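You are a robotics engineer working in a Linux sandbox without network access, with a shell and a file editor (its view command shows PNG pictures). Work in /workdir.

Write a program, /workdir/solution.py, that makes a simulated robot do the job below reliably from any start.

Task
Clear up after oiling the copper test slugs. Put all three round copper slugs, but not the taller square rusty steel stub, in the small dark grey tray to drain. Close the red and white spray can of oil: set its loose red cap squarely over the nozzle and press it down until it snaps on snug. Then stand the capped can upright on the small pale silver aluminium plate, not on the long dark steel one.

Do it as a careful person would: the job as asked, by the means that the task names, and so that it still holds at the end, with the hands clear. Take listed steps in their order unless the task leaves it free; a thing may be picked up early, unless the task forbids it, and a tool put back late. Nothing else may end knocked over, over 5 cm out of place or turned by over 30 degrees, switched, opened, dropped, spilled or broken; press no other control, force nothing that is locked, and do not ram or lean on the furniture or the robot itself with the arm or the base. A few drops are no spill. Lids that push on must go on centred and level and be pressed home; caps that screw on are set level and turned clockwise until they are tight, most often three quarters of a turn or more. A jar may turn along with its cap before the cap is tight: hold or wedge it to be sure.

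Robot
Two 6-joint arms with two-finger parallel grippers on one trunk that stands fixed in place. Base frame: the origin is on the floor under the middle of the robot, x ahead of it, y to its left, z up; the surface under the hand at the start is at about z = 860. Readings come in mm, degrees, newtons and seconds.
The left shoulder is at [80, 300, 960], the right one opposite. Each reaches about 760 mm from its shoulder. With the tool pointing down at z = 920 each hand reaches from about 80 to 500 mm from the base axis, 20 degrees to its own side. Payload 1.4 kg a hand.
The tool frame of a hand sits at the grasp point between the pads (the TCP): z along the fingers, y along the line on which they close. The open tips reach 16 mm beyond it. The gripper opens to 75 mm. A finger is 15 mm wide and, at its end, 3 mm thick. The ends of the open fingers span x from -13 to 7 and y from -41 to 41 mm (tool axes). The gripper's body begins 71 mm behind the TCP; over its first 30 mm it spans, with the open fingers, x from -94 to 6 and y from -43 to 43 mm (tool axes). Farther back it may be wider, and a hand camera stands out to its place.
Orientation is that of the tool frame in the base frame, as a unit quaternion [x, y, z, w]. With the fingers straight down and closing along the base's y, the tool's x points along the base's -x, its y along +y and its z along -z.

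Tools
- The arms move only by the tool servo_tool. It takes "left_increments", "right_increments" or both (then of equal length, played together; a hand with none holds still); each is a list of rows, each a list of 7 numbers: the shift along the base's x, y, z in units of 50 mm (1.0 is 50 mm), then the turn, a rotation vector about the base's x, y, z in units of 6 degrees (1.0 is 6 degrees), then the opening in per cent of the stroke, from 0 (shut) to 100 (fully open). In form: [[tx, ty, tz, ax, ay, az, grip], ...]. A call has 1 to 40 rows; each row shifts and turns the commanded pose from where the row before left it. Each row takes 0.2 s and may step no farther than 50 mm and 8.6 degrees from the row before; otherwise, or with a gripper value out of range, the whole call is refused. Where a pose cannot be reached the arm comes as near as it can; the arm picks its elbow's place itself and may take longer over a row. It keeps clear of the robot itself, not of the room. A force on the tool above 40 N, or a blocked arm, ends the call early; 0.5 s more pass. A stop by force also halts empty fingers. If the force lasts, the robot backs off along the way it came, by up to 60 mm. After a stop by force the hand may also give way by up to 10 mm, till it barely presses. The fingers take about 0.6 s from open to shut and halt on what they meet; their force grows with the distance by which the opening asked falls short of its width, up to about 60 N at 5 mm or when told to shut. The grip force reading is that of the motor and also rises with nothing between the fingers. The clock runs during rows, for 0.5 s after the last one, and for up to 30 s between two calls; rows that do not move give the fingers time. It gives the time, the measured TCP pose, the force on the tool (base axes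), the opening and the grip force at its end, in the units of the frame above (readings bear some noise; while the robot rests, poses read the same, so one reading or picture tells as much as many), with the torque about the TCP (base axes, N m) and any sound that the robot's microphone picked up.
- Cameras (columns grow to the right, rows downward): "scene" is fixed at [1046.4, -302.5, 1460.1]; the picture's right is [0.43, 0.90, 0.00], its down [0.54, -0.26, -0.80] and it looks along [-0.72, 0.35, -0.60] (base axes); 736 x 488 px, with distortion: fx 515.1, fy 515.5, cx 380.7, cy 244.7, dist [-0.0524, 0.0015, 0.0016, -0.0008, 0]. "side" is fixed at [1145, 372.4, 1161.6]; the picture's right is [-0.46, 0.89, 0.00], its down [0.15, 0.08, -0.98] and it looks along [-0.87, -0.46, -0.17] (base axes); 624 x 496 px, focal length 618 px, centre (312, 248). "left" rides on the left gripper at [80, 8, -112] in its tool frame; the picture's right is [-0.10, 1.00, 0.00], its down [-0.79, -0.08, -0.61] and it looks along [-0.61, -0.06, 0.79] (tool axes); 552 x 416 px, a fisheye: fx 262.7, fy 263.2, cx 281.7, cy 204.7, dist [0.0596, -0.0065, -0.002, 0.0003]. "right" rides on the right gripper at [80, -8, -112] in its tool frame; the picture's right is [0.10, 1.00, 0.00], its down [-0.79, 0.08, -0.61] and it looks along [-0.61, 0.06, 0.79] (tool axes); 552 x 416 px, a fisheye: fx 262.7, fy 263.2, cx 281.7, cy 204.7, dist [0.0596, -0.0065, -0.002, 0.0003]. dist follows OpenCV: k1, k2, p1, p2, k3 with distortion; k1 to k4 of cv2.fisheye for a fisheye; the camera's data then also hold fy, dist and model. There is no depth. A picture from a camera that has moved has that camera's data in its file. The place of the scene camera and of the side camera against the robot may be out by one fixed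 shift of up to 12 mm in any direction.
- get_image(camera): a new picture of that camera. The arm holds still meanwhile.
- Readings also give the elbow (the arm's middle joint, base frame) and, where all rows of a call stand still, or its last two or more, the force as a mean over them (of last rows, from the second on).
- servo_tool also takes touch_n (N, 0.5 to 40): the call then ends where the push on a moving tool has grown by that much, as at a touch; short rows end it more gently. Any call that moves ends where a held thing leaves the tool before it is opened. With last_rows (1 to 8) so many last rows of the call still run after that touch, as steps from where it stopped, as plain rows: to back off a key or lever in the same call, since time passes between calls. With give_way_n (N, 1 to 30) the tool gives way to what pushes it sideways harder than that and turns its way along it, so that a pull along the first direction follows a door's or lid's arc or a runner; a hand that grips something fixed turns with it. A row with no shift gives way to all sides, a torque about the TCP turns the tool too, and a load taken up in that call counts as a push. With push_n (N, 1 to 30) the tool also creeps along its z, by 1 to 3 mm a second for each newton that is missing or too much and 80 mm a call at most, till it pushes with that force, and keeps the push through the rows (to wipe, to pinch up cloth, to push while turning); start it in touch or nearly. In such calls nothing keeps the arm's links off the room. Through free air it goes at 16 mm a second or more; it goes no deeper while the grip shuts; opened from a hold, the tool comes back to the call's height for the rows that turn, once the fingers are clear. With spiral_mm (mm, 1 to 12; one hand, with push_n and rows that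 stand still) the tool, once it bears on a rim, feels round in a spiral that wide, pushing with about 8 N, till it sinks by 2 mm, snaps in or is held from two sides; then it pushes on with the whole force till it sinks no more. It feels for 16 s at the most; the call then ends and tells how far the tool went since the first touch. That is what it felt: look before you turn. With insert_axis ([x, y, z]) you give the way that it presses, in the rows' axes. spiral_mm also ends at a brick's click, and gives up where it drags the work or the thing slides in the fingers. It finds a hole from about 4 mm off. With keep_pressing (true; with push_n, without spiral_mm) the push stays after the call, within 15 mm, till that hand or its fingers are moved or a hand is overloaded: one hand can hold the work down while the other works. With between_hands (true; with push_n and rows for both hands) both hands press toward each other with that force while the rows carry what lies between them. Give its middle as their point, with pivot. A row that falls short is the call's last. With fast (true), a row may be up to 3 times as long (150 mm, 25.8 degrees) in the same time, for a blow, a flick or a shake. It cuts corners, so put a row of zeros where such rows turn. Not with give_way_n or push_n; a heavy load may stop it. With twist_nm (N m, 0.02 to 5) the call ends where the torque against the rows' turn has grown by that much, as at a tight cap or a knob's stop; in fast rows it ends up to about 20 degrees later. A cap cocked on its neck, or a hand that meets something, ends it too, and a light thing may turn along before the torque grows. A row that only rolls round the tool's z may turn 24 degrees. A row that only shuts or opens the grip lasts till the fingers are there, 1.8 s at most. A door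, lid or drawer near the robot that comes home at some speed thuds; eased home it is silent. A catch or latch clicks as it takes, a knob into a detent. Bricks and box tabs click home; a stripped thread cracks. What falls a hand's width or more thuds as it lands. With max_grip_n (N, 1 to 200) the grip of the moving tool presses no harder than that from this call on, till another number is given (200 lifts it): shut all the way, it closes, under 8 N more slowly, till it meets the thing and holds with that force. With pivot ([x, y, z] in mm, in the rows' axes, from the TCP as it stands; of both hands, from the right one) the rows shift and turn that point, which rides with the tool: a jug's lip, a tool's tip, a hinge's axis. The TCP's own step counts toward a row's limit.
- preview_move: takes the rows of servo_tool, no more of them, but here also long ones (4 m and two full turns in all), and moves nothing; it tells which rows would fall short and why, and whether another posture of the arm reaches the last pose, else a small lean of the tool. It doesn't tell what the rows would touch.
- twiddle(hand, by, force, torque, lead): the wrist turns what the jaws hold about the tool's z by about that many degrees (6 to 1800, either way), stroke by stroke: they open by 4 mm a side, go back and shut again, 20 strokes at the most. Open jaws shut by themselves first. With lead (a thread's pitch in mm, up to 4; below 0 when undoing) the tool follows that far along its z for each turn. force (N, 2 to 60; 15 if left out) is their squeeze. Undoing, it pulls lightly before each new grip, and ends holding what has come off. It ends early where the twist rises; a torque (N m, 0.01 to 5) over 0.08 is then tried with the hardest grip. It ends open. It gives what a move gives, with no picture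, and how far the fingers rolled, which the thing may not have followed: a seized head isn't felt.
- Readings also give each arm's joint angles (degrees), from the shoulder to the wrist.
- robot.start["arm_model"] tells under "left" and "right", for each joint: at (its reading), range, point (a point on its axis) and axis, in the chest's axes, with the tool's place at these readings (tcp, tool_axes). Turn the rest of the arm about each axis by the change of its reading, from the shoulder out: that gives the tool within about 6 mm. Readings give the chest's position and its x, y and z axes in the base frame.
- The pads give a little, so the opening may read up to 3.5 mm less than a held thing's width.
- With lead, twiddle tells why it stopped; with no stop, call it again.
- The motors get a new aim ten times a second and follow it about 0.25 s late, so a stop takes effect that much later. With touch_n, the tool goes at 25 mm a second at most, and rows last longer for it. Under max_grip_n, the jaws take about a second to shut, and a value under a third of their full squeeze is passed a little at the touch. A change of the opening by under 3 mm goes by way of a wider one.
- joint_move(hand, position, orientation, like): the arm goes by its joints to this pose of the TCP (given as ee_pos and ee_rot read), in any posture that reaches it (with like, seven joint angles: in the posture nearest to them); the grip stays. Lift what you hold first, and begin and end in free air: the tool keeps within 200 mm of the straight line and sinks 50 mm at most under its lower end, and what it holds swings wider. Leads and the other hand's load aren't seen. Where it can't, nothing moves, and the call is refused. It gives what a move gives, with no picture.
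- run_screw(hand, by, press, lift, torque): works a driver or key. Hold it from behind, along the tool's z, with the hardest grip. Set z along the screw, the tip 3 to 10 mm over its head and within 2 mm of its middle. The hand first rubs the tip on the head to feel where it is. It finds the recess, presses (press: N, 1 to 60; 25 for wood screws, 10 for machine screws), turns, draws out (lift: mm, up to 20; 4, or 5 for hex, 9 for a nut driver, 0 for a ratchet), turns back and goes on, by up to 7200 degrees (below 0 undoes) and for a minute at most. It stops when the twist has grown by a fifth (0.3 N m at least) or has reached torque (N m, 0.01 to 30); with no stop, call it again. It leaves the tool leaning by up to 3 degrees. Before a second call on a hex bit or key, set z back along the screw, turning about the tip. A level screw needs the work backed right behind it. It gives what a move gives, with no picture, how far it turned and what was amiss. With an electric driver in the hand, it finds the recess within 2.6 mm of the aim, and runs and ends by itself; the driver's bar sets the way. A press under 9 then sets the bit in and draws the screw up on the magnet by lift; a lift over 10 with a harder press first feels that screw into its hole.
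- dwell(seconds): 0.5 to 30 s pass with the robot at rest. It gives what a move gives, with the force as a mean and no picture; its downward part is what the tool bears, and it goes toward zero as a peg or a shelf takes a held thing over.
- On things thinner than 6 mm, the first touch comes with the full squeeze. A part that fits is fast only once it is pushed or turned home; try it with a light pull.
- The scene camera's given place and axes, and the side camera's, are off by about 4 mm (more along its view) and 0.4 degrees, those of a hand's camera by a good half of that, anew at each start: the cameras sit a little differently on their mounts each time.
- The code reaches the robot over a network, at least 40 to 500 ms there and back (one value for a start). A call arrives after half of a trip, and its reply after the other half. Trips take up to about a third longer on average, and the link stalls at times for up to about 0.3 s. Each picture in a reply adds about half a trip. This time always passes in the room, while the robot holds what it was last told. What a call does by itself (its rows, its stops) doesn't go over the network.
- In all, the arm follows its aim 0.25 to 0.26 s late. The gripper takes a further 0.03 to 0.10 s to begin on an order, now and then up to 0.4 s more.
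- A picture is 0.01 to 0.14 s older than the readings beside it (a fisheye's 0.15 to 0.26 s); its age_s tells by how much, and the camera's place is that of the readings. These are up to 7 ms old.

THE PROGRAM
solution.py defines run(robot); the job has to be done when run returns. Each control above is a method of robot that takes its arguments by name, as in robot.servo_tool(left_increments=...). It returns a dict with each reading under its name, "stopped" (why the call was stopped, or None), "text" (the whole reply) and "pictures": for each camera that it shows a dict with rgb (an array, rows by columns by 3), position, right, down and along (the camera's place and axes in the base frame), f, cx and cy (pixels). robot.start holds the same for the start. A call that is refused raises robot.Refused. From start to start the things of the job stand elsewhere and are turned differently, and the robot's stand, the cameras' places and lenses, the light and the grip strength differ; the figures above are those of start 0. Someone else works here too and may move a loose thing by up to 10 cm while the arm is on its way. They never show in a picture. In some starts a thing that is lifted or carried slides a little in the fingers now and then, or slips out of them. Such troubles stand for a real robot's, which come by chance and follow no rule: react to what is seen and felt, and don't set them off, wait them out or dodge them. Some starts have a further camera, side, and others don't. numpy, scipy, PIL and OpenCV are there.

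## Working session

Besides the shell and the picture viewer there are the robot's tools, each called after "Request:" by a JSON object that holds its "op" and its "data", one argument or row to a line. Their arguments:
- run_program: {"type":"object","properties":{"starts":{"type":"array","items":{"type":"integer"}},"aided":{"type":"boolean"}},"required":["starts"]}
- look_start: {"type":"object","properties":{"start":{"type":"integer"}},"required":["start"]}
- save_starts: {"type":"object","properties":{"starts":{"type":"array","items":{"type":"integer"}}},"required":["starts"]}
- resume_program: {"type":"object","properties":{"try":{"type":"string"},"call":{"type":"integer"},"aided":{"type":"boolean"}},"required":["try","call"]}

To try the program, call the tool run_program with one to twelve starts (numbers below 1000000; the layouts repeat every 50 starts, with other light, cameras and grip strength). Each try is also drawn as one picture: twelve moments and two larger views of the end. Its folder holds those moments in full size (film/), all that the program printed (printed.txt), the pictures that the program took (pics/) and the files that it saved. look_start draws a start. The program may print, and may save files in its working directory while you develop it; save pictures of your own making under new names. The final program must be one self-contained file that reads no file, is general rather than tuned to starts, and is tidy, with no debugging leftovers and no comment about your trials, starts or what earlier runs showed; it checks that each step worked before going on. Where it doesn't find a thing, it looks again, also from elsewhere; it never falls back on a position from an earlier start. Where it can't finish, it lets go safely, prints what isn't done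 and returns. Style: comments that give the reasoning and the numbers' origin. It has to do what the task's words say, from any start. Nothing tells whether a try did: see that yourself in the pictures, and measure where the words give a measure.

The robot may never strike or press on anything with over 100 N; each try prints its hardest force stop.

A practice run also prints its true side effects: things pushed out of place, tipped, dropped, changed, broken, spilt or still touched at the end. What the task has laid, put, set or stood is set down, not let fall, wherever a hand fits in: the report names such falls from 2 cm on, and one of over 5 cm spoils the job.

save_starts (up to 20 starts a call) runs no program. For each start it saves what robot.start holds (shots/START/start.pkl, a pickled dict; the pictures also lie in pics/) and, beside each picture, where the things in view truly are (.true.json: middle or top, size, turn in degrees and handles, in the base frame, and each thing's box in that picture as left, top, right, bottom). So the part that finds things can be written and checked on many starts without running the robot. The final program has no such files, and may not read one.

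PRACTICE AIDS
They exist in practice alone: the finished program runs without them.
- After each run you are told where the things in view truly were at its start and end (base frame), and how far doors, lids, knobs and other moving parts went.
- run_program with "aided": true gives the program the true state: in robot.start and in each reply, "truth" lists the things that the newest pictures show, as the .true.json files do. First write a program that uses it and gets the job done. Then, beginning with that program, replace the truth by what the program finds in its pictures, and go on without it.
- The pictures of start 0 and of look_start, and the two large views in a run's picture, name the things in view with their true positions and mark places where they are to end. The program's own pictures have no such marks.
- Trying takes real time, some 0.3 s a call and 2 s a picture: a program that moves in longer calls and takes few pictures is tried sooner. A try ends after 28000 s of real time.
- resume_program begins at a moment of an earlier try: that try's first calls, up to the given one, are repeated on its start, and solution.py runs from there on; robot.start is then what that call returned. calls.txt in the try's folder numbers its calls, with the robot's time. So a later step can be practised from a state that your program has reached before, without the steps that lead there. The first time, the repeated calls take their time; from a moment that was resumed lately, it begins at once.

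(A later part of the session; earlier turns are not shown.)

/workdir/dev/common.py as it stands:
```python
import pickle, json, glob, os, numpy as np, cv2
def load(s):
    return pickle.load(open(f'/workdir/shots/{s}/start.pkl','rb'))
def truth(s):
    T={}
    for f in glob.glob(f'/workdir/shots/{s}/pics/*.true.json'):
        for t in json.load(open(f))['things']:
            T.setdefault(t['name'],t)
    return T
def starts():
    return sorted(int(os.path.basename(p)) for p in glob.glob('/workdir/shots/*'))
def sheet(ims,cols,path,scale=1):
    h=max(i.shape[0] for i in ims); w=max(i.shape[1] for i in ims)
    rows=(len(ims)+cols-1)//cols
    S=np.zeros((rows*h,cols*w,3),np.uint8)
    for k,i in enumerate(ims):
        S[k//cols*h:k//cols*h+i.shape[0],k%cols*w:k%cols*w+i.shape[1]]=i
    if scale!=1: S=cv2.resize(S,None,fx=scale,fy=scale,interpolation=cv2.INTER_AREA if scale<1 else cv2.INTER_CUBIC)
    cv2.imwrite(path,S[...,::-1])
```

```bash
cd /workdir/dev; cat src/3_view.py src/4_scene.py
```

```text
# ---------------------------------------------------------------- pictures

# For each look: the plane in which its outline shows, the step there that counts as a clear
# edge, and whether the thing may be lighter or darker than what is behind it.
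EDGES = {"copper": ("orange", 12, False), "red": ("red", 20, False), "tray": ("dark", 7, False),
         "rust": ("dark", 7, True), "steel": ("dark", 7, True), "plate": ("dark", 5, True), "label": ("dark", 5, True)}
# The colours on the can's near side, and their heights, for the label and for the cap.
CAN_MARKS = {"label": [("red", [10]), ("label", [70, 120])], "red": [("red", [140, 165])]}
Outline = namedtuple("Outline", "look points normals marks")


def camera_pose(picture):
    pose = shift(picture["position"])
    axes = np.array([picture["right"], picture["down"], picture["along"]]).T
    pose[:3, :3] = Rotation.from_matrix(axes).as_matrix()
    return pose


def sample(plane, pixels):
    """The plane's values at the pixels.  OpenCV takes these as an image of limited size."""
    count = pixels.size // 2
    flat = np.zeros((count // 512 + 1, 512, 2), np.float32)
    flat.reshape(-1, 2)[:count] = pixels.reshape(-1, 2)
    values = cv2.remap(plane, flat, None, cv2.INTER_LINEAR, borderMode=cv2.BORDER_REPLICATE)
    return values.reshape(-1, *plane.shape[2:])[:count].reshape(pixels.shape[:-1] + plane.shape[2:])


class View:
    """A picture, and the body (a hand or a fixed camera) that it was taken from."""

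    def __init__(self, picture, body, mount):
        self.body, self.mount = body, mount
        self.focal = np.array([picture["f"], picture.get("fy", picture["f"])])
        self.centre = np.array([picture["cx"], picture["cy"]])
        self.fisheye = picture.get("model") == "fisheye"
        self.lens = np.r_[picture.get("dist", []), np.zeros(5)]
        self.rgb = picture["rgb"]
        self.height, self.width = self.rgb.shape[:2]
        self.slopes, self.depths = {}, {}
        self.read_colours()

    def read_colours(self):
        rgb = cv2.GaussianBlur(self.rgb.astype(np.float32), (0, 0), 0.7)
        # The bench is grey: its median colour gives the white balance and the light level.
        pixels = self.project(grid(np.arange(450, 800, 10), np.arange(-400, 400, 10), [BENCH]))
        pixels = np.unique(pixels[self.inside(pixels)] // 4, axis=0) * 4 + 2
        bench = 1 + (sample(rgb, pixels) if len(pixels) > 50 else rgb[::8, ::8].reshape(-1, 3))
        colourful = np.ptp(bench, axis=1) / bench.max(1)  # leave out what stands on it
        bench = bench[colourful <= max(0.3, np.percentile(colourful, 10))]
        bench = bench[bench.mean(1) >= np.percentile(bench.mean(1), 30)]
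        r, g, b = cv2.split(rgb / np.median(bench / bench.mean(1, keepdims=True), 0))
        light = (r + g + b) / 3 / np.median(bench.mean(1))
        self.planes = {"orange": r - b, "red": r - g, "dark": -60 * np.log(g + 15)}
        # Measured ranges of warmth and hue: copper 0.27 to 0.53 and 0.25 to 0.35, the cap over
        # 0.5 and about 0, rust 0.15 to 0.3 and 0.3 to 0.4.  Tray and plate are grey; the tray has
        # under 0.9 of the bench's light, the aluminium 1.0 to 1.5, the steel plate about 0.75.
        warmth, hue = (r - b) / (r + 10), (g - b) / (np.abs(r - b) + 3)
        brown, grey = ramp(hue, 0.12, 0.2) * ramp(hue, 0.52, 0.42), ramp(warmth, 0.2, 0.08)
        self.colours = {
            "copper": ramp(warmth, 0.2, 0.34) * brown,
            "red": ramp(warmth, 0.2, 0.45) * ramp(hue, 0.2, 0.1),
            "rust": 0.4 + 0.6 * ramp(warmth, 0.08, 0.18) * ramp(warmth, 0.42, 0.32) * brown,
            "label": ramp(warmth, 0.4, 0.2) * ramp(light, 0.25, 0.5),
            "steel": np.ones_like(grey),  # the stub's sawn top mirrors whatever is above it
            "tray": grey * ramp(light, 1.3, 0.85),
            "plate": grey * ramp(light, 0.65, 0.95)}

    @property
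    def pose(self):
        return self.body.pose @ self.mount

    def project(self, points, pose=None):
        pose = self.pose if pose is None else pose
        x, y, z = np.moveaxis((points - place(pose)[..., None, :]) @ pose[..., :3, :3], -1, 0)
        k = self.lens
        if self.fisheye:
            across = np.hypot(x, y) + 1e-9
            angle = np.minimum(np.arctan2(across, z), 1.6)
            a2 = angle * angle
            gain = angle * (1 + a2 * (k[0] + a2 * (k[1] + a2 * (k[2] + a2 * k[3])))) / across
            u, v = x * gain, y * gain
        else:
            x, y = x / np.maximum(z, 1), y / np.maximum(z, 1)
            r2 = np.minimum(x * x + y * y, 2)
            gain = 1 + r2 * (k[0] + r2 * (k[1] + r2 * k[4]))
            u = x * gain + 2 * k[2] * x * y + k[3] * (r2 + 2 * x * x)
            v = y * gain + 2 * k[3] * x * y + k[2] * (r2 + 2 * y * y)
        return np.stack([u, v], -1) * self.focal + self.centre

    def inside(self, pixels):
        u, v = pixels[..., 0], pixels[..., 1]
        inside = (u > 3) & (v > 3) & (u < self.width - 4) & (v < self.height - 4)
        if self.fisheye:  # its picture is black beyond about 1.1 focal lengths
            inside &= np.hypot(u - self.centre[0], v - self.centre[1]) < 1.08 * self.focal[0]
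        return inside

    def shade(self, name, points, radii):
        """Note how far away a solid is in each pixel that it covers, at half resolution."""
        ranges = norm(points - place(self.pose), axis=1)
        pixels = np.clip(self.project(points) / 2, -999, 999).round().astype(int)
        sizes = np.ceil(self.focal[0] / 2 * radii / np.maximum(ranges, radii)).astype(int)
        ahead = (points - place(self.pose)) @ self.pose[:3, 2] > 0
        depth = np.full(((self.height + 1) // 2, (self.width + 1) // 2), np.inf, np.float32)
        for i in np.argsort(-ranges):
            if ahead[i]:
                cv2.circle(depth, tuple(pixels[i].tolist()), int(sizes[i]), float(ranges[i]), -1)
        self.depths[name] = depth

    def depth_without(self, thing):
        return np.minimum.reduce([d for name, d in self.depths.items() if name != thing.name])

    def visible(self, points, pixels, depth):
        u, v = (np.clip(pixels[..., i] / 2, 0, depth.shape[1 - i] - 1).astype(int) for i in (0, 1))
        return self.inside(pixels) & (norm(points - place(self.pose), axis=-1) < depth[v, u] + 5)

    def outlines(self, thing, most):
        """For each part: points along its outline, their outward normals in the picture,
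        and (look, points) that ought to show that look's colour."""
        eye, pose, outlines = place(self.pose), thing.pose, []
        for look, hull in thing.shape.parts:
            hull = apply(pose, hull)
            middle = hull.mean(0)
            axes = np.linalg.svd((middle - eye)[None])[2]  # along and across the line of sight
            rays = (hull - eye) @ axes.T
            flat = 1000 * rays[:, 1:] / np.maximum(np.abs(rays[:, :1]), 1)
            corners = hull[cv2.convexHull(flat.astype(np.float32), returnPoints=False)[:, 0]]
            corners = np.vstack([corners, corners[:1]])
            rays = (corners - eye) / norm(corners - eye, axis=1, keepdims=True)
            way = np.r_[0, np.cumsum(norm(np.diff(rays, axis=0), axis=1))] * self.focal[0]
            stops = np.linspace(0, way[-1], int(np.clip(way[-1] / 4, 20, most)), endpoint=False)
            stops = (stops + np.array([[-0.7], [0], [0.7]])) % way[-1]
            points = np.stack([np.interp(stops, way, corners[:, i]) for i in range(3)], -1)
            marks = [(look, np.vstack([middle + (points[1, ::3] - middle) * k for k in (0.4, 0.8)]))]
            if thing.shape is TRAY and not outlines:
                marks = []  # through its opening the slugs may show
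            if thing.shape in (CAN, CAPPED_CAN):
                # Of the label's top edge and of the cap's rim only the near halves show.
                local, toward = apply(inv(pose), points), apply(inv(pose), eye[None])[0] * [1, 1, 0]
                toward /= norm(toward)
                hidden = ((local[1, :, 2] > LABEL_TOP - 0.01) & (local[1, :, 2] < CAP_SEAT + 0.01)
                          & (local[1] @ toward < 0))
                local[:, hidden] -= 2 * (local[:, hidden] @ toward)[..., None] * toward
                points = apply(pose, local)
                front = lathe((32.5, 0))[::2]
                front = front[front @ toward > 18]
                marks = [(kind, apply(pose, np.vstack([front + height * Z for height in heights])))
                         for kind, heights in CAN_MARKS[look]]
            before, pixels, after = self.project(points)
            normals = (after - before)[:, ::-1] * [1, -1]
            normals /= norm(normals, axis=1, keepdims=True) + 1e-9
            normals *= np.sign(np.sum(normals * (pixels - self.project(middle[None]))))
            outlines.append(Outline(look, points[1], normals, marks))
        return outlines

    def edge_strength(self, outline, pixels, blur):
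        """From 0 to 1: whether an edge of the right kind and direction runs through the pixels."""
        plane, clear, either_way = EDGES[outline.look]
        if (plane, blur) not in self.slopes:
            smooth = cv2.GaussianBlur(self.planes[plane], (0, 0), blur)
            slope = np.dstack([cv2.Sobel(smooth, -1, 1, 0), cv2.Sobel(smooth, -1, 0, 1)]) / 8
            self.slopes[plane, blur] = slope * (2.5 * blur + 1)  # scaled to the step's height
        slope = sample(self.slopes[plane, blur], pixels)
        across = -np.sum(slope * outline.normals, -1)
        along = np.sum(slope * outline.normals[:, ::-1] * [1, -1], -1)
        step = np.maximum((np.abs(across) if either_way else across) - 1.5 * np.abs(along), 0)
        return step / (step + 0.5 * clear)

    def likeness(self, thing, offsets, blur, depth):
        """For the thing shifted by each offset: how well it matches, and how much of it shows."""
        strengths, shown, colours = [], [], []
        for outline in self.outlines(thing, 40):
            points = outline.points + offsets[:, None]
            pixels = self.project(points)
            shown.append(self.visible(points, pixels, depth))
            strengths.append(self.edge_strength(outline, pixels, blur) * shown[-1])
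            for look, marks in outline.marks:
                points = marks + offsets[:, None]
                pixels = self.project(points)
                seen = self.visible(points, pixels, depth)
                fits = sample(self.colours[look], pixels) * seen
                colours.append((fits.sum(1) + 0.8) / (seen.sum(1) + 1))  # 0.8 where none shows
        shown = np.hstack(shown).mean(1)
        return np.hstack(strengths).mean(1) / (shown + 1e-6) * np.min(colours, 0), shown

    def find_edges(self, thing, reach):
        """Outline points, the pixels that each moves across the outline per mm of shift,
        and how many pixels outward the edge in the picture lies."""
        depth, found = self.depth_without(thing), []
        offsets = np.arange(-reach, reach + 0.1, 0.25)
        for outline in self.outlines(thing, 120):
            plane, clear, either_way = EDGES[outline.look]
            points, normals = outline.points, outline.normals
            pixels = self.project(points)
            lines = pixels[:, None] + offsets[:, None] * normals[:, None]
            # Five lines side by side quieten the grain.
            steps = 0
            for aside in np.arange(-2, 3)[:, None, None] * normals[:, ::-1] * [1, -1]:
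                inner, outer = (sample(self.planes[plane],
                                       lines + (aside + k * normals)[:, None]) for k in (-1, 1))
                steps = steps + (inner - outer) / 5
            steps = np.abs(steps) if either_way else steps
            peaks = np.zeros_like(steps)
            peaks[:, 1:-1] = steps[:, 1:-1] * (steps[:, 1:-1] >= np.maximum(steps[:, :-2], steps[:, 2:]))
            best = np.argmax(peaks * np.exp(-(offsets / reach) ** 2), 1)
            good = self.visible(points, pixels, depth) & (peaks[np.arange(len(best)), best] > 0.4 * clear)
            gains = np.stack([np.sum((self.project(points + axis) - pixels) * normals, 1)
                              for axis in (X, Y, Z)], 1)
            found.append((points[good], gains[good], offsets[best][good]))
        return found

    def bench_edge(self, nearest):
        """The x of the bench's front edge: the first long, straight step in brightness before the
        nearest thing.  If none shows, the edge is taken to lie right at that thing."""
        xs = np.arange(nearest, nearest - 150, -2.0)
        points = grid(xs, np.arange(-600, 600, 10), [BENCH]).reshape(len(xs), -1, 3)
        seen = self.visible(points, self.project(points), np.minimum.reduce([*self.depths.values()]))
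        near, far = (sample(self.planes["dark"], self.project(points + k * X)) for k in (-3, 3))
        # Out of 8, the edge scores about 6, and stains and shadows stay under 2.
        steps = np.sum(np.minimum(np.abs(near - far), 8) * seen, 1) / (seen.sum(1) + 5)
        return xs[np.argmax(steps > 3.5)]

    def finger_offset(self, arm):
        """How far along the tool's y the open fingers lie from where the camera's data put them."""
        z = np.linspace(-22, 4, 14)
        shifts = grid(np.arange(-8, 8.1, 1), np.arange(-7, 7.1, 0.25), [0])
        steps = 0
        for side in (-1, 1):  # the pads' far edges stand dark against what lies beyond
            edge = np.c_[np.interp(z, FINGER[:, 0], FINGER[:, 1]), 0 * z + side * arm.opening / 2, z]
            inner, outer = (sample(self.planes["dark"], self.project(
                edge + shifts[:, None] + k * side * Y, self.mount)) for k in (0.8, -0.8))
            steps = steps + np.tanh((inner - outer) / 40).mean(1)
        return shifts[np.argmax(steps), 1]


# ---------------------------------------------------------------- what is where

WORK_LOW, WORK_HIGH = np.array([280.0, -500.0]), np.array([830.0, 480.0])  # what a hand can reach
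# Likenesses: from which a thing counts as seen, which nothing else reaches in a partial view,
# and from which no better place need be sought.
FOUND, CHANCE, SURE = 0.27, 0.39, 0.5
STANDING = np.array([1, 1, 0, 0, 0, 1.0])  # a thing on the bench can only slide and turn


def resting_poses(shape, fallen):
    """The ways in which a thing can rest with its middle over the origin."""
    if shape.radius is None:
        yaws = np.arange(0, 90, 15) if shape is STUB else np.arange(0, 180, 7.5)
        return about(Z, yaws)
    lying = shift(shape.radius * Z) @ about(Y, 90) @ shift(-shape.half[2] * Z)
    yaws = np.arange(0, 180 if shape in (TALL_SLUG, SMALL_SLUG) else 360, 15)
    return [np.eye(4), *(about(Z, yaws) @ lying if fallen else [])]


class Scene:
    """Estimates of the hands, the fixed cameras and the things, with their joint covariance."""

    def __init__(self, robot):
        self.robot, self.random = robot, np.random.default_rng(0)
        self.arms = [Arm(robot, "left"), Arm(robot, "right")]
        self.cameras = {name: Body(name, camera_pose(picture))
< truncated lines 261-277 >
...0.35])
        # The cap leaves the jaws only 4 mm a side, so a hand camera's sideways error counts.
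        for arm in self.arms:
            view = View(robot.start["pictures"][arm.name], arm, arm.mount)
            arm.mount = shift(-view.finger_offset(arm) * Y) @ arm.mount

    def loosen(self, body, spread, anew=False):
        slot = self.slot[body.name]
        if anew:
            self.covariance[slot, :] = self.covariance[:, slot] = 0
        self.covariance[slot, slot] += np.diag(np.square(spread))

    def known(self):
        return [thing for thing in self.things if thing.known]

    def standing(self):
        return [thing for thing in self.known() if thing.holder is None]

    def floor(self, point):
        """The height of what a thing rests on at a point."""
        for support, height in ((self.tray, TRAY_FLOOR), (self.plate, PLATE.height)):
            if support.known and support.covers(point, 0):
                return BENCH + height
        return BENCH

    def drop(self, thing):
        """How far a thing is above where it would rest."""
        return thing.middle[2] - thing.rest_height - self.floor(thing.middle)

    # ---- taking and fitting pictures

    def picture(self, name):
        picture = self.robot.get_image(camera=name)["pictures"][name]
        if name in self.cameras:
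            return View(picture, self.cameras[name], np.eye(4))
        arm = next(arm for arm in self.arms if arm.name == name)
        # The reading's error changes with the posture, and a little with any move or load.
        doubt = arm.doubt(arm.pose)
        self.loosen(arm, np.repeat([0.7 + doubt / 2.5, 0.25 + doubt / 17], 3))
        arm.seen_from = arm.reading
        return View(picture, arm, arm.mount)

    def shade(self, view):
        view.depths = {}
        for thing in self.known():
            if thing is not self.plate:
                view.shade(thing.name, *thing.spheres())
        for arm in self.arms:
            own = view.body is arm
            spheres = [arm.finger_spheres(arm.pose, arm.opening), arm.other_spheres(arm.pose, not own)]
            points, radii = (np.concatenate(part) for part in zip(*spheres))
            view.shade(arm.name, points, radii + (0 if own else 5))

    def align(self, view):
        """Bring a picture within a pixel or two, by trying poses as its covariance allows."""
        slot, outlines = self.slot[view.body.name], []
        spread = self.covariance[slot, slot] + np.diag([2, 2, 2, 0.03, 0.03, 0.03])
        self.shade(view)
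        for thing in self.standing():
            depth = view.depth_without(thing)
            for outline in view.outlines(thing, 40):
                seen = view.visible(outline.points, view.project(outline.points), depth)
                if seen.any():
                    outlines.append(outline._replace(points=outline.points[seen],
                                                     normals=outline.normals[seen]))
        # A tray's rim is easily taken for the edge of its floor, so many guesses are improved
        # side by side before one of them wins.
        guesses = np.zeros((1500, 6))
        for scale, blur, keep in ((1.2, 3, 50), (0.45, 2, 15), (0.25, 1.5, 4), (0.1, 1, 1)):
            noise = self.random.multivariate_normal(np.zeros(6), spread, 1500)
            steps = np.repeat(guesses, 1500 // len(guesses), 0) + scale * noise
            poses = moved(view.body.pose, steps) @ view.mount
            scores = -0.5 * np.sum(steps @ inv(spread) * steps, 1)
            for outline in outlines:
                scores += view.edge_strength(outline, view.project(outline.points, poses), blur).sum(1)
            steps, scores = steps.reshape(len(guesses), -1, 6), scores.reshape(len(guesses), -1)
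            best = np.argsort(-scores.max(1))[:keep]
            guesses = steps[best, scores[best].argmax(1)]
        view.body.pose = moved(view.body.pose, guesses[0])
        return guesses[0]

    def fit(self, views, total):
        """An iterated Kalman update from the edges in the pictures.

        total is the step by which the estimates have left their priors already.
        """
        bodies = [*self.arms, *self.cameras.values(), *self.known()]
        things = [thing for thing in self.known() if not thing.doubted]
        size = len(self.covariance)
        for reach in (6, 4, 3, 2, 2):
            rows, misses, groups = [np.zeros((0, size))], [np.zeros(0)], []
            for view, thing in itertools.product(views, things):
                for points, gains, offsets in view.find_edges(thing, reach):
                    row = np.zeros((len(points), size))
                    for body, sign in ((thing, 1), (thing.holder, 1), (view.body, -1)):
                        if body is not None:
                            lever = np.radians(np.cross(points - place(body.pose), gains))
                            row[:, self.slot[body.name]] += sign * np.hstack([gains, lever])
                    groups += [len(rows)] * len(points)
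                    rows.append(row)
                    misses.append(offsets)
            rows, misses = np.vstack(rows), np.concatenate(misses)
            # Blur and shading move a whole outline in or out by about 0.4 pixel: one more
            # unknown for each outline.
            members = np.equal.outer(groups, np.unique(groups)).astype(float)
            rows = np.hstack([rows, members])
            prior = np.zeros((rows.shape[1],) * 2)
            prior[:size, :size] = self.covariance
            prior[size:, size:] = 0.4 ** 2 * np.eye(members.shape[1])
            done = np.r_[total, np.zeros(members.shape[1])]
            step = np.zeros(len(done))
            for _ in range(5):
                # Neighbouring points err alike, so each counts as if good to 1.3 pixels only;
                # points far off the rest count less still.
                weights = 1 / (1 + ((misses - rows @ step) / (reach / 3)) ** 2) / 1.3 ** 2
                posterior = prior @ inv(np.eye(len(done)) + (rows.T * weights) @ rows @ prior)
                step = posterior @ (rows.T * weights) @ (misses + rows @ done) - done
            for body in bodies:
                body.pose = moved(body.pose, step[self.slot[body.name]])
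            total = total + step[:size]
        posterior = posterior[:size, :size]
        self.covariance = (posterior + posterior.T) / 2

    # ---- searching

    def likeness(self, thing, views, depths, offsets, blur):
        """A match from 0 to 1 over all views, marked down where little of the thing shows."""
        sums = np.zeros((2, len(offsets)))
        for view, depth in zip(views, depths):
            match, shown = view.likeness(thing, offsets, blur + (view.body in self.arms), depth)
            sums += [match * shown, shown]
        return sums[0] / np.maximum(sums[1] + 0.05, 0.6), sums[1]

    def check(self, thing, views):
        depths = [view.depth_without(thing) for view in views]
        match, shown = self.likeness(thing, views, depths, np.zeros((1, 3)), 1)
        return match[0], shown[0]

    def search(self, thing, views, low, high, fallen=False):
        """The best match for the thing with its middle between two corners: (likeness, pose)."""
        depths = [view.depth_without(thing) for view in views]
        # Other things may stand in the tray or on the plate, but not in each other's place.
        flat = (self.tray, self.plate)
        others = [other for other in self.standing()
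                  if other not in (thing, self.plate) and (other is self.tray or thing not in flat)]
        spacing = 6 if thing in flat else 4
        low, high = np.maximum(low, WORK_LOW), np.minimum(high, WORK_HIGH)
        spots = grid(np.arange(low[0], high[0], spacing), np.arange(low[1], high[1], spacing), [BENCH])
        # Skip the places that are taken, and those where no view shows the thing's colour.
        for other in others:
            spots = spots[other.distance(spots + 15 * Z) > min(thing.shape.half[:2]) - 6]
        look = thing.shape.parts[0][0]
        marks = spots + min(thing.shape.half[2], 20) * Z
        fits = np.zeros(len(spots), bool)
        for view in views:
            colour = cv2.dilate(view.colours["red" if look == "label" else look],
                                np.ones((5, 5) if look != "label" else (25, 25)))
            pixels = view.project(marks)
            fits |= view.inside(pixels) & (sample(colour, pixels) > 0.5)
        spots = spots[fits]
        # An outline hardly changes within a tile, so it is worked out once and shifted.
        tile = 70 if any(view.body in self.arms for view in views) else 160
        tiles = (spots[:, 0] // tile * 100 + spots[:, 1] // tile)
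        candidates = []
        for key in np.unique(tiles):
            group = spots[tiles == key]
            middle = group.mean(0)
            for rest in resting_poses(thing.shape, fallen):
                trial = thing.at(shift(middle) @ rest)
                matches = self.likeness(trial, views, depths, group - middle, 2)[0]
                candidates.append((matches.max(), shift(group[np.argmax(matches)]) @ rest))
        best = (0.0, None)
        offsets = grid(np.linspace(-1, 1, 9), np.linspace(-1, 1, 9), [0]) * spacing
        for _, pose in sorted(candidates, key=lambda candidate: -candidate[0])[:6]:
            if thing.shape.radius:
                pose = shift((self.floor(place(pose)) - BENCH) * Z) @ pose
            round_and_upright = thing.shape.radius and tilt_of(pose) < 45
            for yaw in [0] if round_and_upright else [-5, -2.5, 0, 2.5, 5]:
                trial = thing.at(moved(pose, [0, 0, 0, 0, 0, yaw]))
                matches = self.likeness(trial, views, depths, offsets, 1)[0]
                if matches.max() > best[0]:
                    best = (matches.max(), shift(offsets[np.argmax(matches)]) @ trial.pose)
        return best

    def search_hand(self, thing, views):
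        """The best match for a held thing that may have slid down or turned between the pads."""
        depths = [view.depth_without(thing) for view in views]
        hand = thing.holder.pose
        slides = grid(np.arange(-21, 22, 1.5), [0], np.arange(15, -75, -1.5))
        offsets = slides @ about(Z, heading_of(hand))[:3, :3].T
        best = (0.0, None)
        for angle in np.arange(-30, 31, 5):
            trial = thing.at(hand @ about(Y, angle) @ thing.local)
            # The farther it is supposed to have gone, the better the match has to be.
            matches = (self.likeness(trial, views, depths, offsets, 1)[0]
                       * (1 - np.abs(slides) @ [0.01, 0, 0.004] - 0.005 * abs(angle)))
            if matches.max() > best[0]:
                best = (matches.max(), shift(offsets[np.argmax(matches)]) @ trial.pose)
        return best

    def recognise(self, thing, views, everywhere, least=FOUND):
        """Check that a thing is where it was, or else find it again."""
        match, shown = self.check(thing, views) if thing.known else (0.0, 1.0)
        if thing.doubted and match > CHANCE:
            thing.doubted = False
            thing.false_alarms += 1
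        if match > SURE or shown < 0.5:  # of a hidden thing there is nothing new to learn
            return
        if thing.holder:
            (better, pose), least = self.search_hand(thing, views), 0
        elif not thing.known or (everywhere and match < FOUND):
            better, pose = self.search(thing, views, WORK_LOW, WORK_HIGH, fallen=thing.known)
        else:  # someone may have moved it by 100 mm
            better, pose = self.search(thing, views, thing.middle[:2] - 120, thing.middle[:2] + 120)
        if better and thing in self.standing():  # a leap has to match better than by chance
            better -= (CHANCE - FOUND) * ramp(norm(place(pose) - place(thing.pose)), 10, 40)
        # A survey has views from all sides, so there even a slightly better match is believed.
        if better > max(least, match + (0.02 if everywhere else 0.12)):
            if thing.holder:
                thing.pose = pose
                self.loosen(thing, [4] * 6, anew=True)
            else:
                self.put(thing, pose, 10)
            for view in views:
                self.shade(view)
        elif not thing.holder:  # for a held thing the jaws vouch
            # Shadow or glare may spoil the match from one side; that mustn't stop the job twice.
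            thing.doubted |= max(match, better) < least / 3 ** thing.false_alarms

    def update(self, views, everywhere):
        total = np.zeros(len(self.covariance))
        for view in views:
            total[self.slot[view.body.name]] = self.align(view)
        for view in views:
            self.shade(view)
        for thing in self.things if everywhere else self.known():
            self.recognise(thing, views, everywhere)
        self.fit(views, total)

    def look(self, arm):
        """Correct the estimates from the scene camera and from this hand's camera."""
        for thing in self.known():  # a held thing may slide, and any other be nudged
            self.loosen(thing, [1.5] * 6 if thing.holder else 0.3 * STANDING)
        self.update([self.picture("scene"), self.picture(arm.name)], False)

    def survey(self):
        """Look for everything, everywhere, with every camera."""
        views = [self.picture(name) for name in ("scene", *{*self.cameras} - {"scene"}, "left", "right")]
        if not self.known():
            # The coloured things are plain in one picture, and bring the others into register.
            self.shade(views[0])
            for thing in (self.can, self.cap, *self.slugs):
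                self.recognise(thing, views[:1], True, least=SURE)
        for _ in range(2):
            self.update(views, True)
        if self.edge is None and self.known():
            self.edge = views[0].bench_edge(min(thing.middle[0] for thing in self.known()) - 10)

    # ---- taking hold and letting go

    def put(self, thing, pose, spread):
        """Take a thing as resting at a pose, and forget where it was."""
        thing.holder, thing.doubted = None, False
        thing.pose = pose
        self.loosen(thing, STANDING * [spread, spread, 0, 0, 0, 5], anew=True)

    def attach(self, thing, arm):
        """The closed jaws have centred the thing between them."""
        across = arm.pose[:3, 1]
        pose = shift((place(arm.pose) - thing.middle) @ across * across) @ thing.pose
        thing.holder, thing.doubted = arm, False
        arm.held, arm.held_width = thing, arm.opening
        thing.pose = pose
        self.loosen(thing, [1.5] * 6, anew=True)

    def detach(self, arm):
        """The thing has come to rest straight below where it was held."""
        thing, arm.held = arm.held, None
        middle = thing.middle - self.drop(thing) * Z
        self.put(thing, shift(middle) @ thing.levelling @ shift(-thing.middle) @ thing.pose, 3)
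```

```bash
cd /workdir/dev; cat build.sh; cat hooks.py 2>/dev/null | head -120; cat t_fake.py; cat /tmp/sv.txt; ps aux | grep python | head; ls /workdir /workdir/dev
```

```text
cd /workdir/dev; cat src/[0-9]_*.py > prog.py
if [ "$1" = dev ]; then cat prog.py hooks.py > ../solution.py; fi
if [ "$1" = final ]; then cp prog.py ../solution.py; fi


# ================= development hooks (not part of the final program)
import pickle, time, sys, traceback
np.set_printoptions(precision=1, suppress=True, linewidth=200)
_N={'can':'penetrating oil can','cap':'lid','tall slug':'tall copper slug','tray':'offcut tray','stub':'rusty steel stub','plate':'aluminium coupon'}
_OUT=[]; _T={}; _LOG=open('log.txt','w'); _K=[0]; _CALLS=[]; _CLOCK=[0]
def _log(*a): print(*a,file=_LOG,flush=True)
class _Spy:
    def __init__(s,r): s.r=r; s.start=r.start; s.Refused=r.Refused; s.note(r.start)
    def note(s,g):
        for t in g.get('truth',[]) or []: _T[t['name']]=t
        _CLOCK[0]=g.get('clock',_CLOCK[0]); return g
    def get_image(s,camera): g=s.note(s.r.get_image(camera=camera)); _CALLS.append(('image',camera,g)); return g
    def servo_tool(s,**k): g=s.note(s.r.servo_tool(**k)); _CALLS.append(('servo',k,g)); return g
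def _err(t):
    ns=[_N[t.name]] if t.name in _N else ['medium copper slug','short copper slug']
    es=[t.middle-[0,0,7*(t.shape is CAPPED_CAN)]-_T[n]['centre'] for n in ns if n in _T]
    return min(es,key=norm) if es else np.zeros(3)
def _overlay(view,sc):
    im=view.rgb.copy()
    for t in sc.known():
        dp=view.depth_without(t)
        for o in view.outlines(t,60):
            uv=view.project(o.points)
            for p,v in zip(uv,view.visible(o.points,uv,dp)): cv2.circle(im,tuple(np.round(p.clip(-999,9999)*16).astype(int).tolist()),11,(0,255,0) if v else (0,0,255),-1,cv2.LINE_AA,4)
    return im
_upd=Scene.update
def _update(sc,views,everywhere):
    t0=time.process_time(); before={t:t.middle for t in sc.known()}; _upd(sc,views,everywhere); _K[0]+=1
    _OUT.append(dict(c=len(_CALLS),things={t.name:(t.pose,t.shape is CAPPED_CAN,t.holder and t.holder.name) for t in sc.known()},arms={a.name:(a.pose,a.reading,a.opening,a.mount) for a in sc.arms},views=[(v.body.name,v.body.pose,v.mount) for v in views]))
    if len(_CALLS)>600: raise RuntimeError('too long')
    E={t:_err(t) for t in sc.known()}; mid=np.median([e for e in E.values()],0)*[1,1,0] if E else 0
    for v in views: sc.shade(v)
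    _log('  L%d c%d t%.0f'%(_K[0],len(_CALLS),_CLOCK[0]),' '.join('%s%s:%.2f%s%s'%(t.name[:3],'?'*bool(t.doubted)+'*'*bool(t.holder),sc.check(t,views)[0],str((E[t]-mid).round(0).astype(int).tolist()).replace(' ','') if norm(E[t]-mid)>2.5 else '','>>%.0f'%norm(t.middle-before[t]) if t in before and norm(t.middle-before[t])>6 else '') for t in sc.known()),'%.1fs'%(time.process_time()-t0))
    for v in views:
        if v.body in sc.arms and not everywhere:
            a=v.body; _log('      at',place(a.pose),'lag',difference(a.target,a.pose),'err',difference(a.reading,a.pose),('held %s tilt %.1f'%(apply(inv(a.pose),a.held.middle[None])[0],tilt_of(a.held.pose))) if a.held else '')
    ims=[_overlay(v,sc) for v in views]; h=max(i.shape[0] for i in ims)
    cv2.imwrite('L%03d.jpg'%_K[0],np.hstack([np.pad(i,((0,h-i.shape[0]),(0,0),(0,0))) for i in ims])[...,::-1])
Scene.update=_update
def _wrap(cls,name,fmt):
    f=getattr(cls,name)
    def g(*a,**k):
        t0=time.process_time(); r=f(*a,**k); _log(name,fmt(r,*a,**k),'%.1fs'%(time.process_time()-t0)); return r
    setattr(cls,name,g)
_wrap(Planner,'next_move',lambda m,*a:'%s %s score %.0f lean %.0f head %.0f relay %s'%(m.thing.name,m.arm.name,m.score,180-tilt_of(m.grasp),heading_of(m.grasp),getattr(m.find_goals,'keywords','')) if m.arm else 'NONE')
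_wrap(Arm,'set_opening',lambda r,a,w,**k:'%s %.0f -> %.1f force %.0f'%(a.name,w,a.opening,a.reply[a.name+'_finger_force']))
_note=Arm.note
def _n(a,reply):
    _note(a,reply)
    if reply.get('heard') or reply['stopped']: _log('  !! c%d'%len(_CALLS),reply.get('heard'),reply['stopped'],'push %.1f'%a.push,'opening',a.opening)
Arm.note=_n
_print=print
def print(*a,**k):
    _print(*a,**k)
    if 'file' not in k: _print('PRINT',*a,file=_LOG,flush=True)
_run=run
def run(robot):
    spy=_Spy(robot)
    try: _run(spy)
    except Exception: _log(traceback.format_exc()); raise
    finally:
        _log('END t%.0f'%_CLOCK[0],{n:(t['centre'],t.get('tilt')) for n,t in _T.items() if 'slug' in n or n in _N.values()})
        pickle.dump(_OUT,open('dump.pkl','wb')); pickle.dump((robot.start,_CALLS),open('calls.pkl','wb'))
"""Kinematic stand-in: exercises the job logic, with perception replaced by the truth."""
import sys,time,io,contextlib
from common import *
import prog; from prog import *
from t_detect import NAMES
class Robot:
    class Refused(Exception): pass
    def __init__(s,n):
        s.start=load(n); s.r={k:v for k,v in s.start.items() if k!='pictures'}; T=truth(n); s.calls=0; s.rows=0; s.capped=False
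        s.P={h:shift(s.r[h+'_ee_pos'])@turn(Rotation.from_quat(s.r[h+'_ee_rot']).as_rotvec(degrees=True)) for h in('left','right')}
        s.T={k:shift([*T[v]['centre'][:2],860])@about(Z,T[v].get('yaw') or 0) for k,v in {**NAMES,'first small slug':'medium copper slug','second small slug':'short copper slug'}.items()}
        s.held={}; s.cmd=dict(s.P)
    def servo_tool(s,**k):
        s.calls+=1; s.r=dict(s.r,stopped=None,heard=None)
        for h in s.P:
            rows=k.get(h+'_increments')
            if not rows: continue
            assert len(rows)<=40
            for r in rows:
                r=np.array(r); assert norm(r[:3])<=1 and norm(r[3:6])*6<=8.6 and 0<=r[6]<=100; s.rows+=1
                s.cmd[h]=moved(s.cmd[h],np.r_[r[:3]*50,r[3:6]*6])
            a=next(a for a in s.job.arms if a.name==h); s.P[h]=s.last_aim
            if h in s.held: s.T[s.held[h][0]]=s.P[h]@s.held[h][1]
            w=r[6]*.75
            if h in s.held and w>s.held[h][2]: del s.held[h]
            if w==0 and h not in s.held:
                for t in s.job.scene.things:
                    if t.shape.radius and t.at(s.T[t.name]).distance(place(s.P[h]))<0: s.held[h]=(t.name,inv(s.P[h])@s.T[t.name],2*t.shape.radius)
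            if h in s.held:
                w=s.held[h][2]
                if s.held[h][0]=='cap' and s.last_push<-11: s.r['heard']='snap'
            s.r.update({h+'_ee_pos':place(s.P[h]),h+'_ee_rot':Rotation.from_matrix(s.P[h][:3,:3]).as_quat(),h+'_opening':w})
        return s.r
def go(n):
    rb=Robot(n); job=rb.job=Job(rb); sc=job.scene; t0=time.time(); looks=[0]
    g=Arm.go
    def go_(a,poses,speed=150.,push=None,rest=1):
        rb.last_aim=a.to_reading(np.reshape(poses,(-1,4,4)))[-1]; rb.last_push=a.push if push is None else push; g(a,poses,speed,push,rest)
    def look(*a):
        looks[0]+=1
        for t in sc.things: t.pose=rb.T[t.name]; t.doubted=False
        sc.edge=sc.edge or sc.cap.middle[0]-78
    Arm.go=go_; sc.look=sc.survey=look
    o=Arm.set_opening
    def so(a,w,**k): rb.last_aim=a.reading; o(a,w,**k)
    Arm.set_opening=so
    out=io.StringIO()
    try:
        with contextlib.redirect_stdout(out): job.begin(); job.work()
    finally: Arm.go=g; Arm.set_opening=o
    return n,[x[0] for x in job.steps_left()],rb.calls,'%.0fs robot'%(rb.rows*.2+rb.calls*.5),looks[0],'%.0fs'%(time.time()-t0),out.getvalue()[:300]
if __name__=='__main__':
    from multiprocessing import Pool
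    for r in Pool(2).imap(go,eval(sys.argv[1])): print(r)
agent     6962  0.0  0.0   4320  2652 ?        S    04:24   0:00 grep python
/workdir:
dev
pics
runs
shots
solution.py
start0
view

/workdir/dev:
bench.py
build.sh
c.py
cols.py
common.py
e1.py
e2.py
e3.py
ed.py
errs.pkl
finger.py
fit0.py
fixedcams.pkl
geo.py
hooks.py
j.py
kin.py
mk.sh
mount.py
probe1.py
probe2.py
probe3.py
probelib.py
prof.py
prog.py
prog_012.py
prog_013.py
prog_014.py
prog_015.py
prog_018.py
replay.py
s.py
shapes.py
src
src_v1
t1.py
t1003.py
t13.py
t13b.py
t_89.py
t_al.py
t_al2.py
t_bl.py
t_c13.py
t_c30.py
t_detect.py
t_dump.py
t_dump012.py
t_edge.py
t_err.py
t_err2.py
t_fake.py
t_fp.py
t_low.py
t_map.py
t_park.py
t_park2.py
t_plan.py
t_r5.py
t_rp.py
t_sag.py
t_sh.py
t_sh2.py
t_sl.py
t_sv.py
t_tr.py
t_tray.py
t_tray2.py
t_wb.py
v.py
```

```bash
cd /workdir/dev; cat s.py c.py v.py; ls /workdir/runs | tail -12; python s.py 018 2500 | head -120
```

```text
"""Short digest of the logs of a batch."""
import sys,glob,re
for d in sorted(glob.glob('/workdir/runs/%s*'%sys.argv[1])):
    L=open(d+'/log.txt').read().split('\n'); out=[]; k=0; low={}; G=[]; last=''
    for l in L:
        m=re.match(r'  L(\d+)',l)
        if m:
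            k=int(m[1])
            for n,f,v,e,j in re.findall(r'(\w+)([?*]*):([\d.]+)(\[[^\]]*\])?(>>\d+)?',l):
                big=e and max(abs(int(x)) for x in e[1:-1].split(','))>7
                if k>1 and ('?' in f or (j and int(j[2:])>8) or big): out.append('L%d %s%s:%s%s%s'%(k,n,f,v,e,j))
        elif l.startswith('      at'): last=l
        elif l.startswith('next_move'):
            m=re.match(r'next_move (\w\w\w).* (left|right) score (\S+) lean (\S+) head \S+ (relay)? ?(\{?)',l); out.append('L%d<%s%s %s%s s%s>'%(k,m[1],'~'*bool(m[6]),m[2][0],m[4],m[3]) if m else l)
        elif l.startswith('set_opening') and ' 0 ->' in l and last: G.append(re.search(r'lag \[(.*?)\]',last)[1].split()[2])
        elif l.startswith('PRINT'): out.append('L%d '%k+l[6:].upper()[:90])
        elif l.startswith('  !!'): out.append(l.strip()[:130])
        elif l.startswith(('Traceback','  File')) or 'Error' in l: out.append(l)
    print(d.split('/')[-1],'; '.join(out)[:int(sys.argv[2]) if len(sys.argv)>2 else 900],'| grasp dz',' '.join(G))
"""c.py RUN a b : the servo calls a..b"""
import sys,pickle,glob,numpy as np
np.set_printoptions(precision=1,suppress=True,linewidth=200)
st,C=pickle.load(open(glob.glob('/workdir/runs/%s*'%sys.argv[1])[0]+'/calls.pkl','rb'))
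for i in range(int(sys.argv[2])-1,int(sys.argv[3])):
    k,a,g=C[i]
    if k=='servo':
        n=list(a)[0].split('_')[0]; r=np.array(a[n+'_increments'])
        print(i+1,n[0],len(r),'d',r[:,:3].sum(0)*50,'g%.0f'%r[-1,6],'at',g[n+'_ee_pos'],'F',g[n+'_force'],'op',g[n+'_opening'],g[n+'_finger_force'],g.get('heard') or '',(g['stopped'] or '')[:60])
    elif a!='scene' and len(sys.argv)>4: print('    ',[(t['name'],t['centre'],t.get('tilt')) for t in g.get('truth',[]) if sys.argv[4] in t['name']])
import sys,glob,cv2,numpy as np
from common import sheet
# v.py RUN L1 L2 ... [h|s]  : h = hand part only, s = scene part only
a=sys.argv[1:]; mode=a.pop() if a[-1] in 'hs' else ''
d=glob.glob('/workdir/runs/%s*'%a[0])[0]; ims=[]
for k in a[1:]:
    im=cv2.imread(d+'/L%03d.jpg'%int(k))[...,::-1]
    im=im[:416,-552:] if mode=='h' else im[:,:736] if mode=='s' else im
    im=np.ascontiguousarray(im); cv2.putText(im,k,(5,25),0,.8,(255,255,0),2); ims.append(im)
sheet(ims,{'h':3,'s':2,'':1}[mode],'/workdir/view/a.png')
016_start35
016_start36
016_start37
017_start32
018_start32
018_start38
018_start54
018_start61
018_start66
018_start67
018_start80
018_start89
018_start32 L2<fir l45 s31>; L8<sec l45 s28>; L15<tal r52 s24>; L20 tal*:0.67[1,3,-1]>>12; L22<cap~ l30 s9>; L26 pla:0.55[5,-8,0]; L28<cap r38 s20>; L33 cap*:0.79[-2,-2,2]>>11; !! c195 snap None push -12.0 opening 65.1; L38<can l70 s29>; L41 can?:0.24; L48 ALL DONE. | grasp dz 3.2 5.3 2.9 2.9 5.4 4.2
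018_start38 L2<fir r30 s33>; L9<sec r38 s28>; L16<tal r45 s30>; L22<cap~ l30 s11>; L26 sec:0.21[-8,14,1]>>15; L26 PLANNING ANEW: THE SECOND SMALL SLUG HAS BEEN MOVED.; L27 sec:0.00[-6,15,1]; L28 sec:0.00[-6,16,1]; L28<cap r38 s20>; L29 sec:0.20>>18; L29 PLANNING ANEW: THE SECOND SMALL SLUG HAS BEEN MOVED.; L29<cap r38 s20>; L35 cap*:0.77[-3,-1,3]>>11; !! c208 snap None push -10.0 opening 65.0; L40<can r70 s29>; L49 ALL DONE. | grasp dz 4.7 5.1 3.8 1.4 5.3 -4.1
018_start54 L2<tal~ r52 s-63>; L7 tal*:0.82[-2,-4,0]>>10; L8<tal r60 s-49>; next_move NONE 9.3s; L14 SETBACK: NO HAND HAS A CLEAR WAY TO MOVE THE FIRST SMALL SLUG.; Traceback (most recent call last):;   File "solution.py", line 1721, in run;   File "solution.py", line 1656, in run;   File "solution.py", line 1629, in work; AttributeError: 'NoneType' object has no attribute 'held' | grasp dz 7.7 5.9
018_start61 L2<fir r50 s7>; L8<sec r50 s18>; L14 sec:0.64[-4,-1,1]>>10; L14<tal~ l52 s12>; L15 tal:0.81>>66; L15 PLANNING ANEW: THE TALL SLUG HAS BEEN MOVED.; L15<tal l60 s-11>; L22<cap~ l30 s10>; L28<cap r45 s18>; !! c198 snap None push -12.0 opening 64.1; L38<can r70 s29>; L47 ALL DONE. | grasp dz 4. 1.7 3. 4.5 9.3 -1.3
018_start66 L2<tal l60 s-10>; L3 tal:0.67>>91; L3 PLANNING ANEW: THE TALL SLUG HAS BEEN MOVED.; L3<fir l50 s-8>; L8<sec l55 s-6>; L14<tal~ l38 s-1>; L20<tal l60 s9>; L26<cap~ l30 s6>; L32<cap r50 s17>; !! c217 snap None push -10.0 opening 64.1; L41<can r70 s29>; L49 ALL DONE. | grasp dz 5.9 3.4 5.6 2.8 5.2 9.5 1.7
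018_start67 L2<tal l52 s21>; L5 SETBACK: THE TALL SLUG HAS SLIPPED.; !! c29 None stopped in row 2 (left hand): the held thing left the tool; the commanded pose is now the measured one push 4.6 openin; L5 THE TALL SLUG HAS SLIPPED OUT OF THE LEFT HAND.; L6 tal:0.82>>23; L7<tal l52 s21>; L13<fir r50 s10>; L19<sec~ l50 s4>; L26<sec r30 s15>; !! c159 None stopped in row 9 (right hand): the held thing left the tool; the commanded pose is now the measured one push 1.9 open; L31 SETBACK: STOPPED IN ROW 9 (RIGHT HAND): THE HELD THING LEFT THE TOOL; THE COMMANDED POSE I; !! c160 thud, thud, thud, thud None push 0.0 opening 0.0; L31 THE SECOND SMALL SLUG HAS SLIPPED OUT OF THE RIGHT HAND.; L32 sec?:0.01[-33,-52,-1]; L33 sec?:0.01[-33,-52,-1]; L34 sec?:0.00[-33,-52,-1]; L35 sec?:0.00[-33,-52,-1]; L36 sec?:0.00[-33,-52,-1]; L37 sec?:0.00[-33,-52,-1]; L38 sec?:0.00[-33,-52,-1]; L39 sec?:0.00[-33,-52,-1]; L40 sec?:0.00[-33,-52,-1]; L41 sec?:0.00[-33,-52,-1]; L41 NOT FOUND: SECOND SMALL SLUG.; L41 NOT DONE: 1 OF THE SLUGS NOT IN THE TRAY; THE CAP NOT ON THE CAN; THE CAN NOT ON THE ALUMI | grasp dz 7.2 4.6 6.2 8.4 5.5
018_start80 L2<fir r50 s10>; L9<can~ r70 s-0>; L14<sec r50 s9>; L19 sec*:0.64>>15; L20<tal r60 s22>; L27<cap~ l30 s10>; L33<cap r38 s19>; L38 cap*:0.75[-3,0,2]>>12; !! c221 snap None push -12.0 opening 64.9; L45<can r70 s29>; L54 ALL DONE. | grasp dz 3.3 0. 7.1 4.3 4.1 8.2 -3.6
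018_start89 L2<sec r38 s31>; L9<tal r38 s24>; !! c68 None stopped in row 7 (right hand): the held thing left the tool; the commanded pose is now the measured one push 4.6 openi; L14 SETBACK: STOPPED IN ROW 7 (RIGHT HAND): THE HELD THING LEFT THE TOOL; THE COMMANDED POSE I; L14 THE TALL SLUG HAS SLIPPED OUT OF THE RIGHT HAND.; L15 tal:0.77>>131; L16<fir l55 s7>; L20 SETBACK: THE FIRST SMALL SLUG CAN'T BE PUT IN ITS PLACE WITH THIS HOLD.; L21 SETBACK: THE FIRST SMALL SLUG CAN'T BE PUT IN ITS PLACE WITH THIS HOLD.; L22 SETBACK: THE FIRST SMALL SLUG CAN'T BE PUT IN ITS PLACE WITH THIS HOLD.; L23 SETBACK: THE FIRST SMALL SLUG CAN'T BE PUT IN ITS PLACE WITH THIS HOLD.; L24 SETBACK: THE FIRST SMALL SLUG CAN'T BE PUT IN ITS PLACE WITH THIS HOLD.; L25 SETBACK: THE FIRST SMALL SLUG CAN'T BE PUT IN ITS PLACE WITH THIS HOLD.; L26 SETBACK: THE FIRST SMALL SLUG CAN'T BE PUT IN ITS PLACE WITH THIS HOLD.; L27 SETBACK: THE FIRST SMALL SLUG CAN'T BE PUT IN ITS PLACE WITH THIS HOLD.; L28 SETBACK: THE FIRST SMALL SLUG CAN'T BE PUT IN ITS PLACE WITH THIS HOLD.; L29 SETBACK: THE FIRST SMALL SLUG CAN'T BE PUT IN ITS PLACE WITH THIS HOLD.; L30 SETBACK: THE FIRST SMALL SLUG CAN'T BE PUT IN ITS PLACE WITH THIS HOLD.; L31 SETBACK: THE FIRST SMALL SLUG CAN'T BE PUT IN ITS PLACE WITH THIS HOLD.; L32 SETBACK: THE FIRST SMALL SLUG CAN'T BE PUT IN ITS PLACE WITH THIS HOLD.; L33 SETBACK: THE FIRST SMALL SLUG CAN'T BE PUT IN ITS PLACE WITH THIS HOLD.; L34 SETBACK: THE FIRST SMALL SLUG CAN'T BE PUT IN ITS PLACE WITH THIS HOLD.; L35 SETBACK: THE FIRST SMALL SLUG CAN'T BE PUT IN ITS PLACE WITH THIS HOLD.; L36 SETBACK: THE FIRST SMALL SLUG CAN'T BE PUT IN ITS PLACE WITH THIS HOLD.; L37 SETBACK: THE FIRST SMALL SLUG CAN'T BE PUT IN ITS PLACE WITH THIS HOLD.; L38 SETBACK: THE FIRST SMALL SLUG CAN'T BE PUT IN ITS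 PLACE WITH THIS HOLD.; L39 SETBACK: THE FIRST SMALL SLUG CAN'T BE PUT IN ITS PLACE WITH THIS HOLD.; L40 SETBACK: THE FIRST SMALL SLUG CAN'T BE PUT IN ITS PLACE WITH THIS HOLD.; L41 SETBACK: THE FIRST SMALL SLUG CAN'T BE PUT IN ITS PLACE WITH THIS HOLD.; L42 SETBACK: THE FIRST SMALL SLUG CAN'T BE PUT IN ITS PLACE WITH THIS HOLD.; L43 SETBACK: THE FIRST SMALL SLUG CAN'T BE PUT IN ITS PLACE WITH THIS HOLD.; L44 SETBACK: THE FIRST SMALL SLUG CAN'T BE PUT IN ITS PLACE WITH THIS HOLD.; L45 SETBACK: THE FIRST SMALL SLUG CAN'T BE PUT IN ITS PLACE WITH THIS HOLD.; L46 SETBACK: THE FIRST SMALL SLUG CAN'T BE PUT IN ITS PLACE WITH THIS HOLD.; L47 SETBACK: THE FIRST SMALL SLUG CAN'T BE PUT IN ITS PLACE WITH THIS | grasp dz 4.9 4.5 -4. 8.3 8.4 8.6 8.7 8.8 8.7 8.8 8.9 8.9 9. 9.1 9.2 9.2 9.3 9.3 9.4 9.4 9.4 9.5 9.5 9.5 9.5 9.6 9.6 9.6 9.6 9.6 9.6
```

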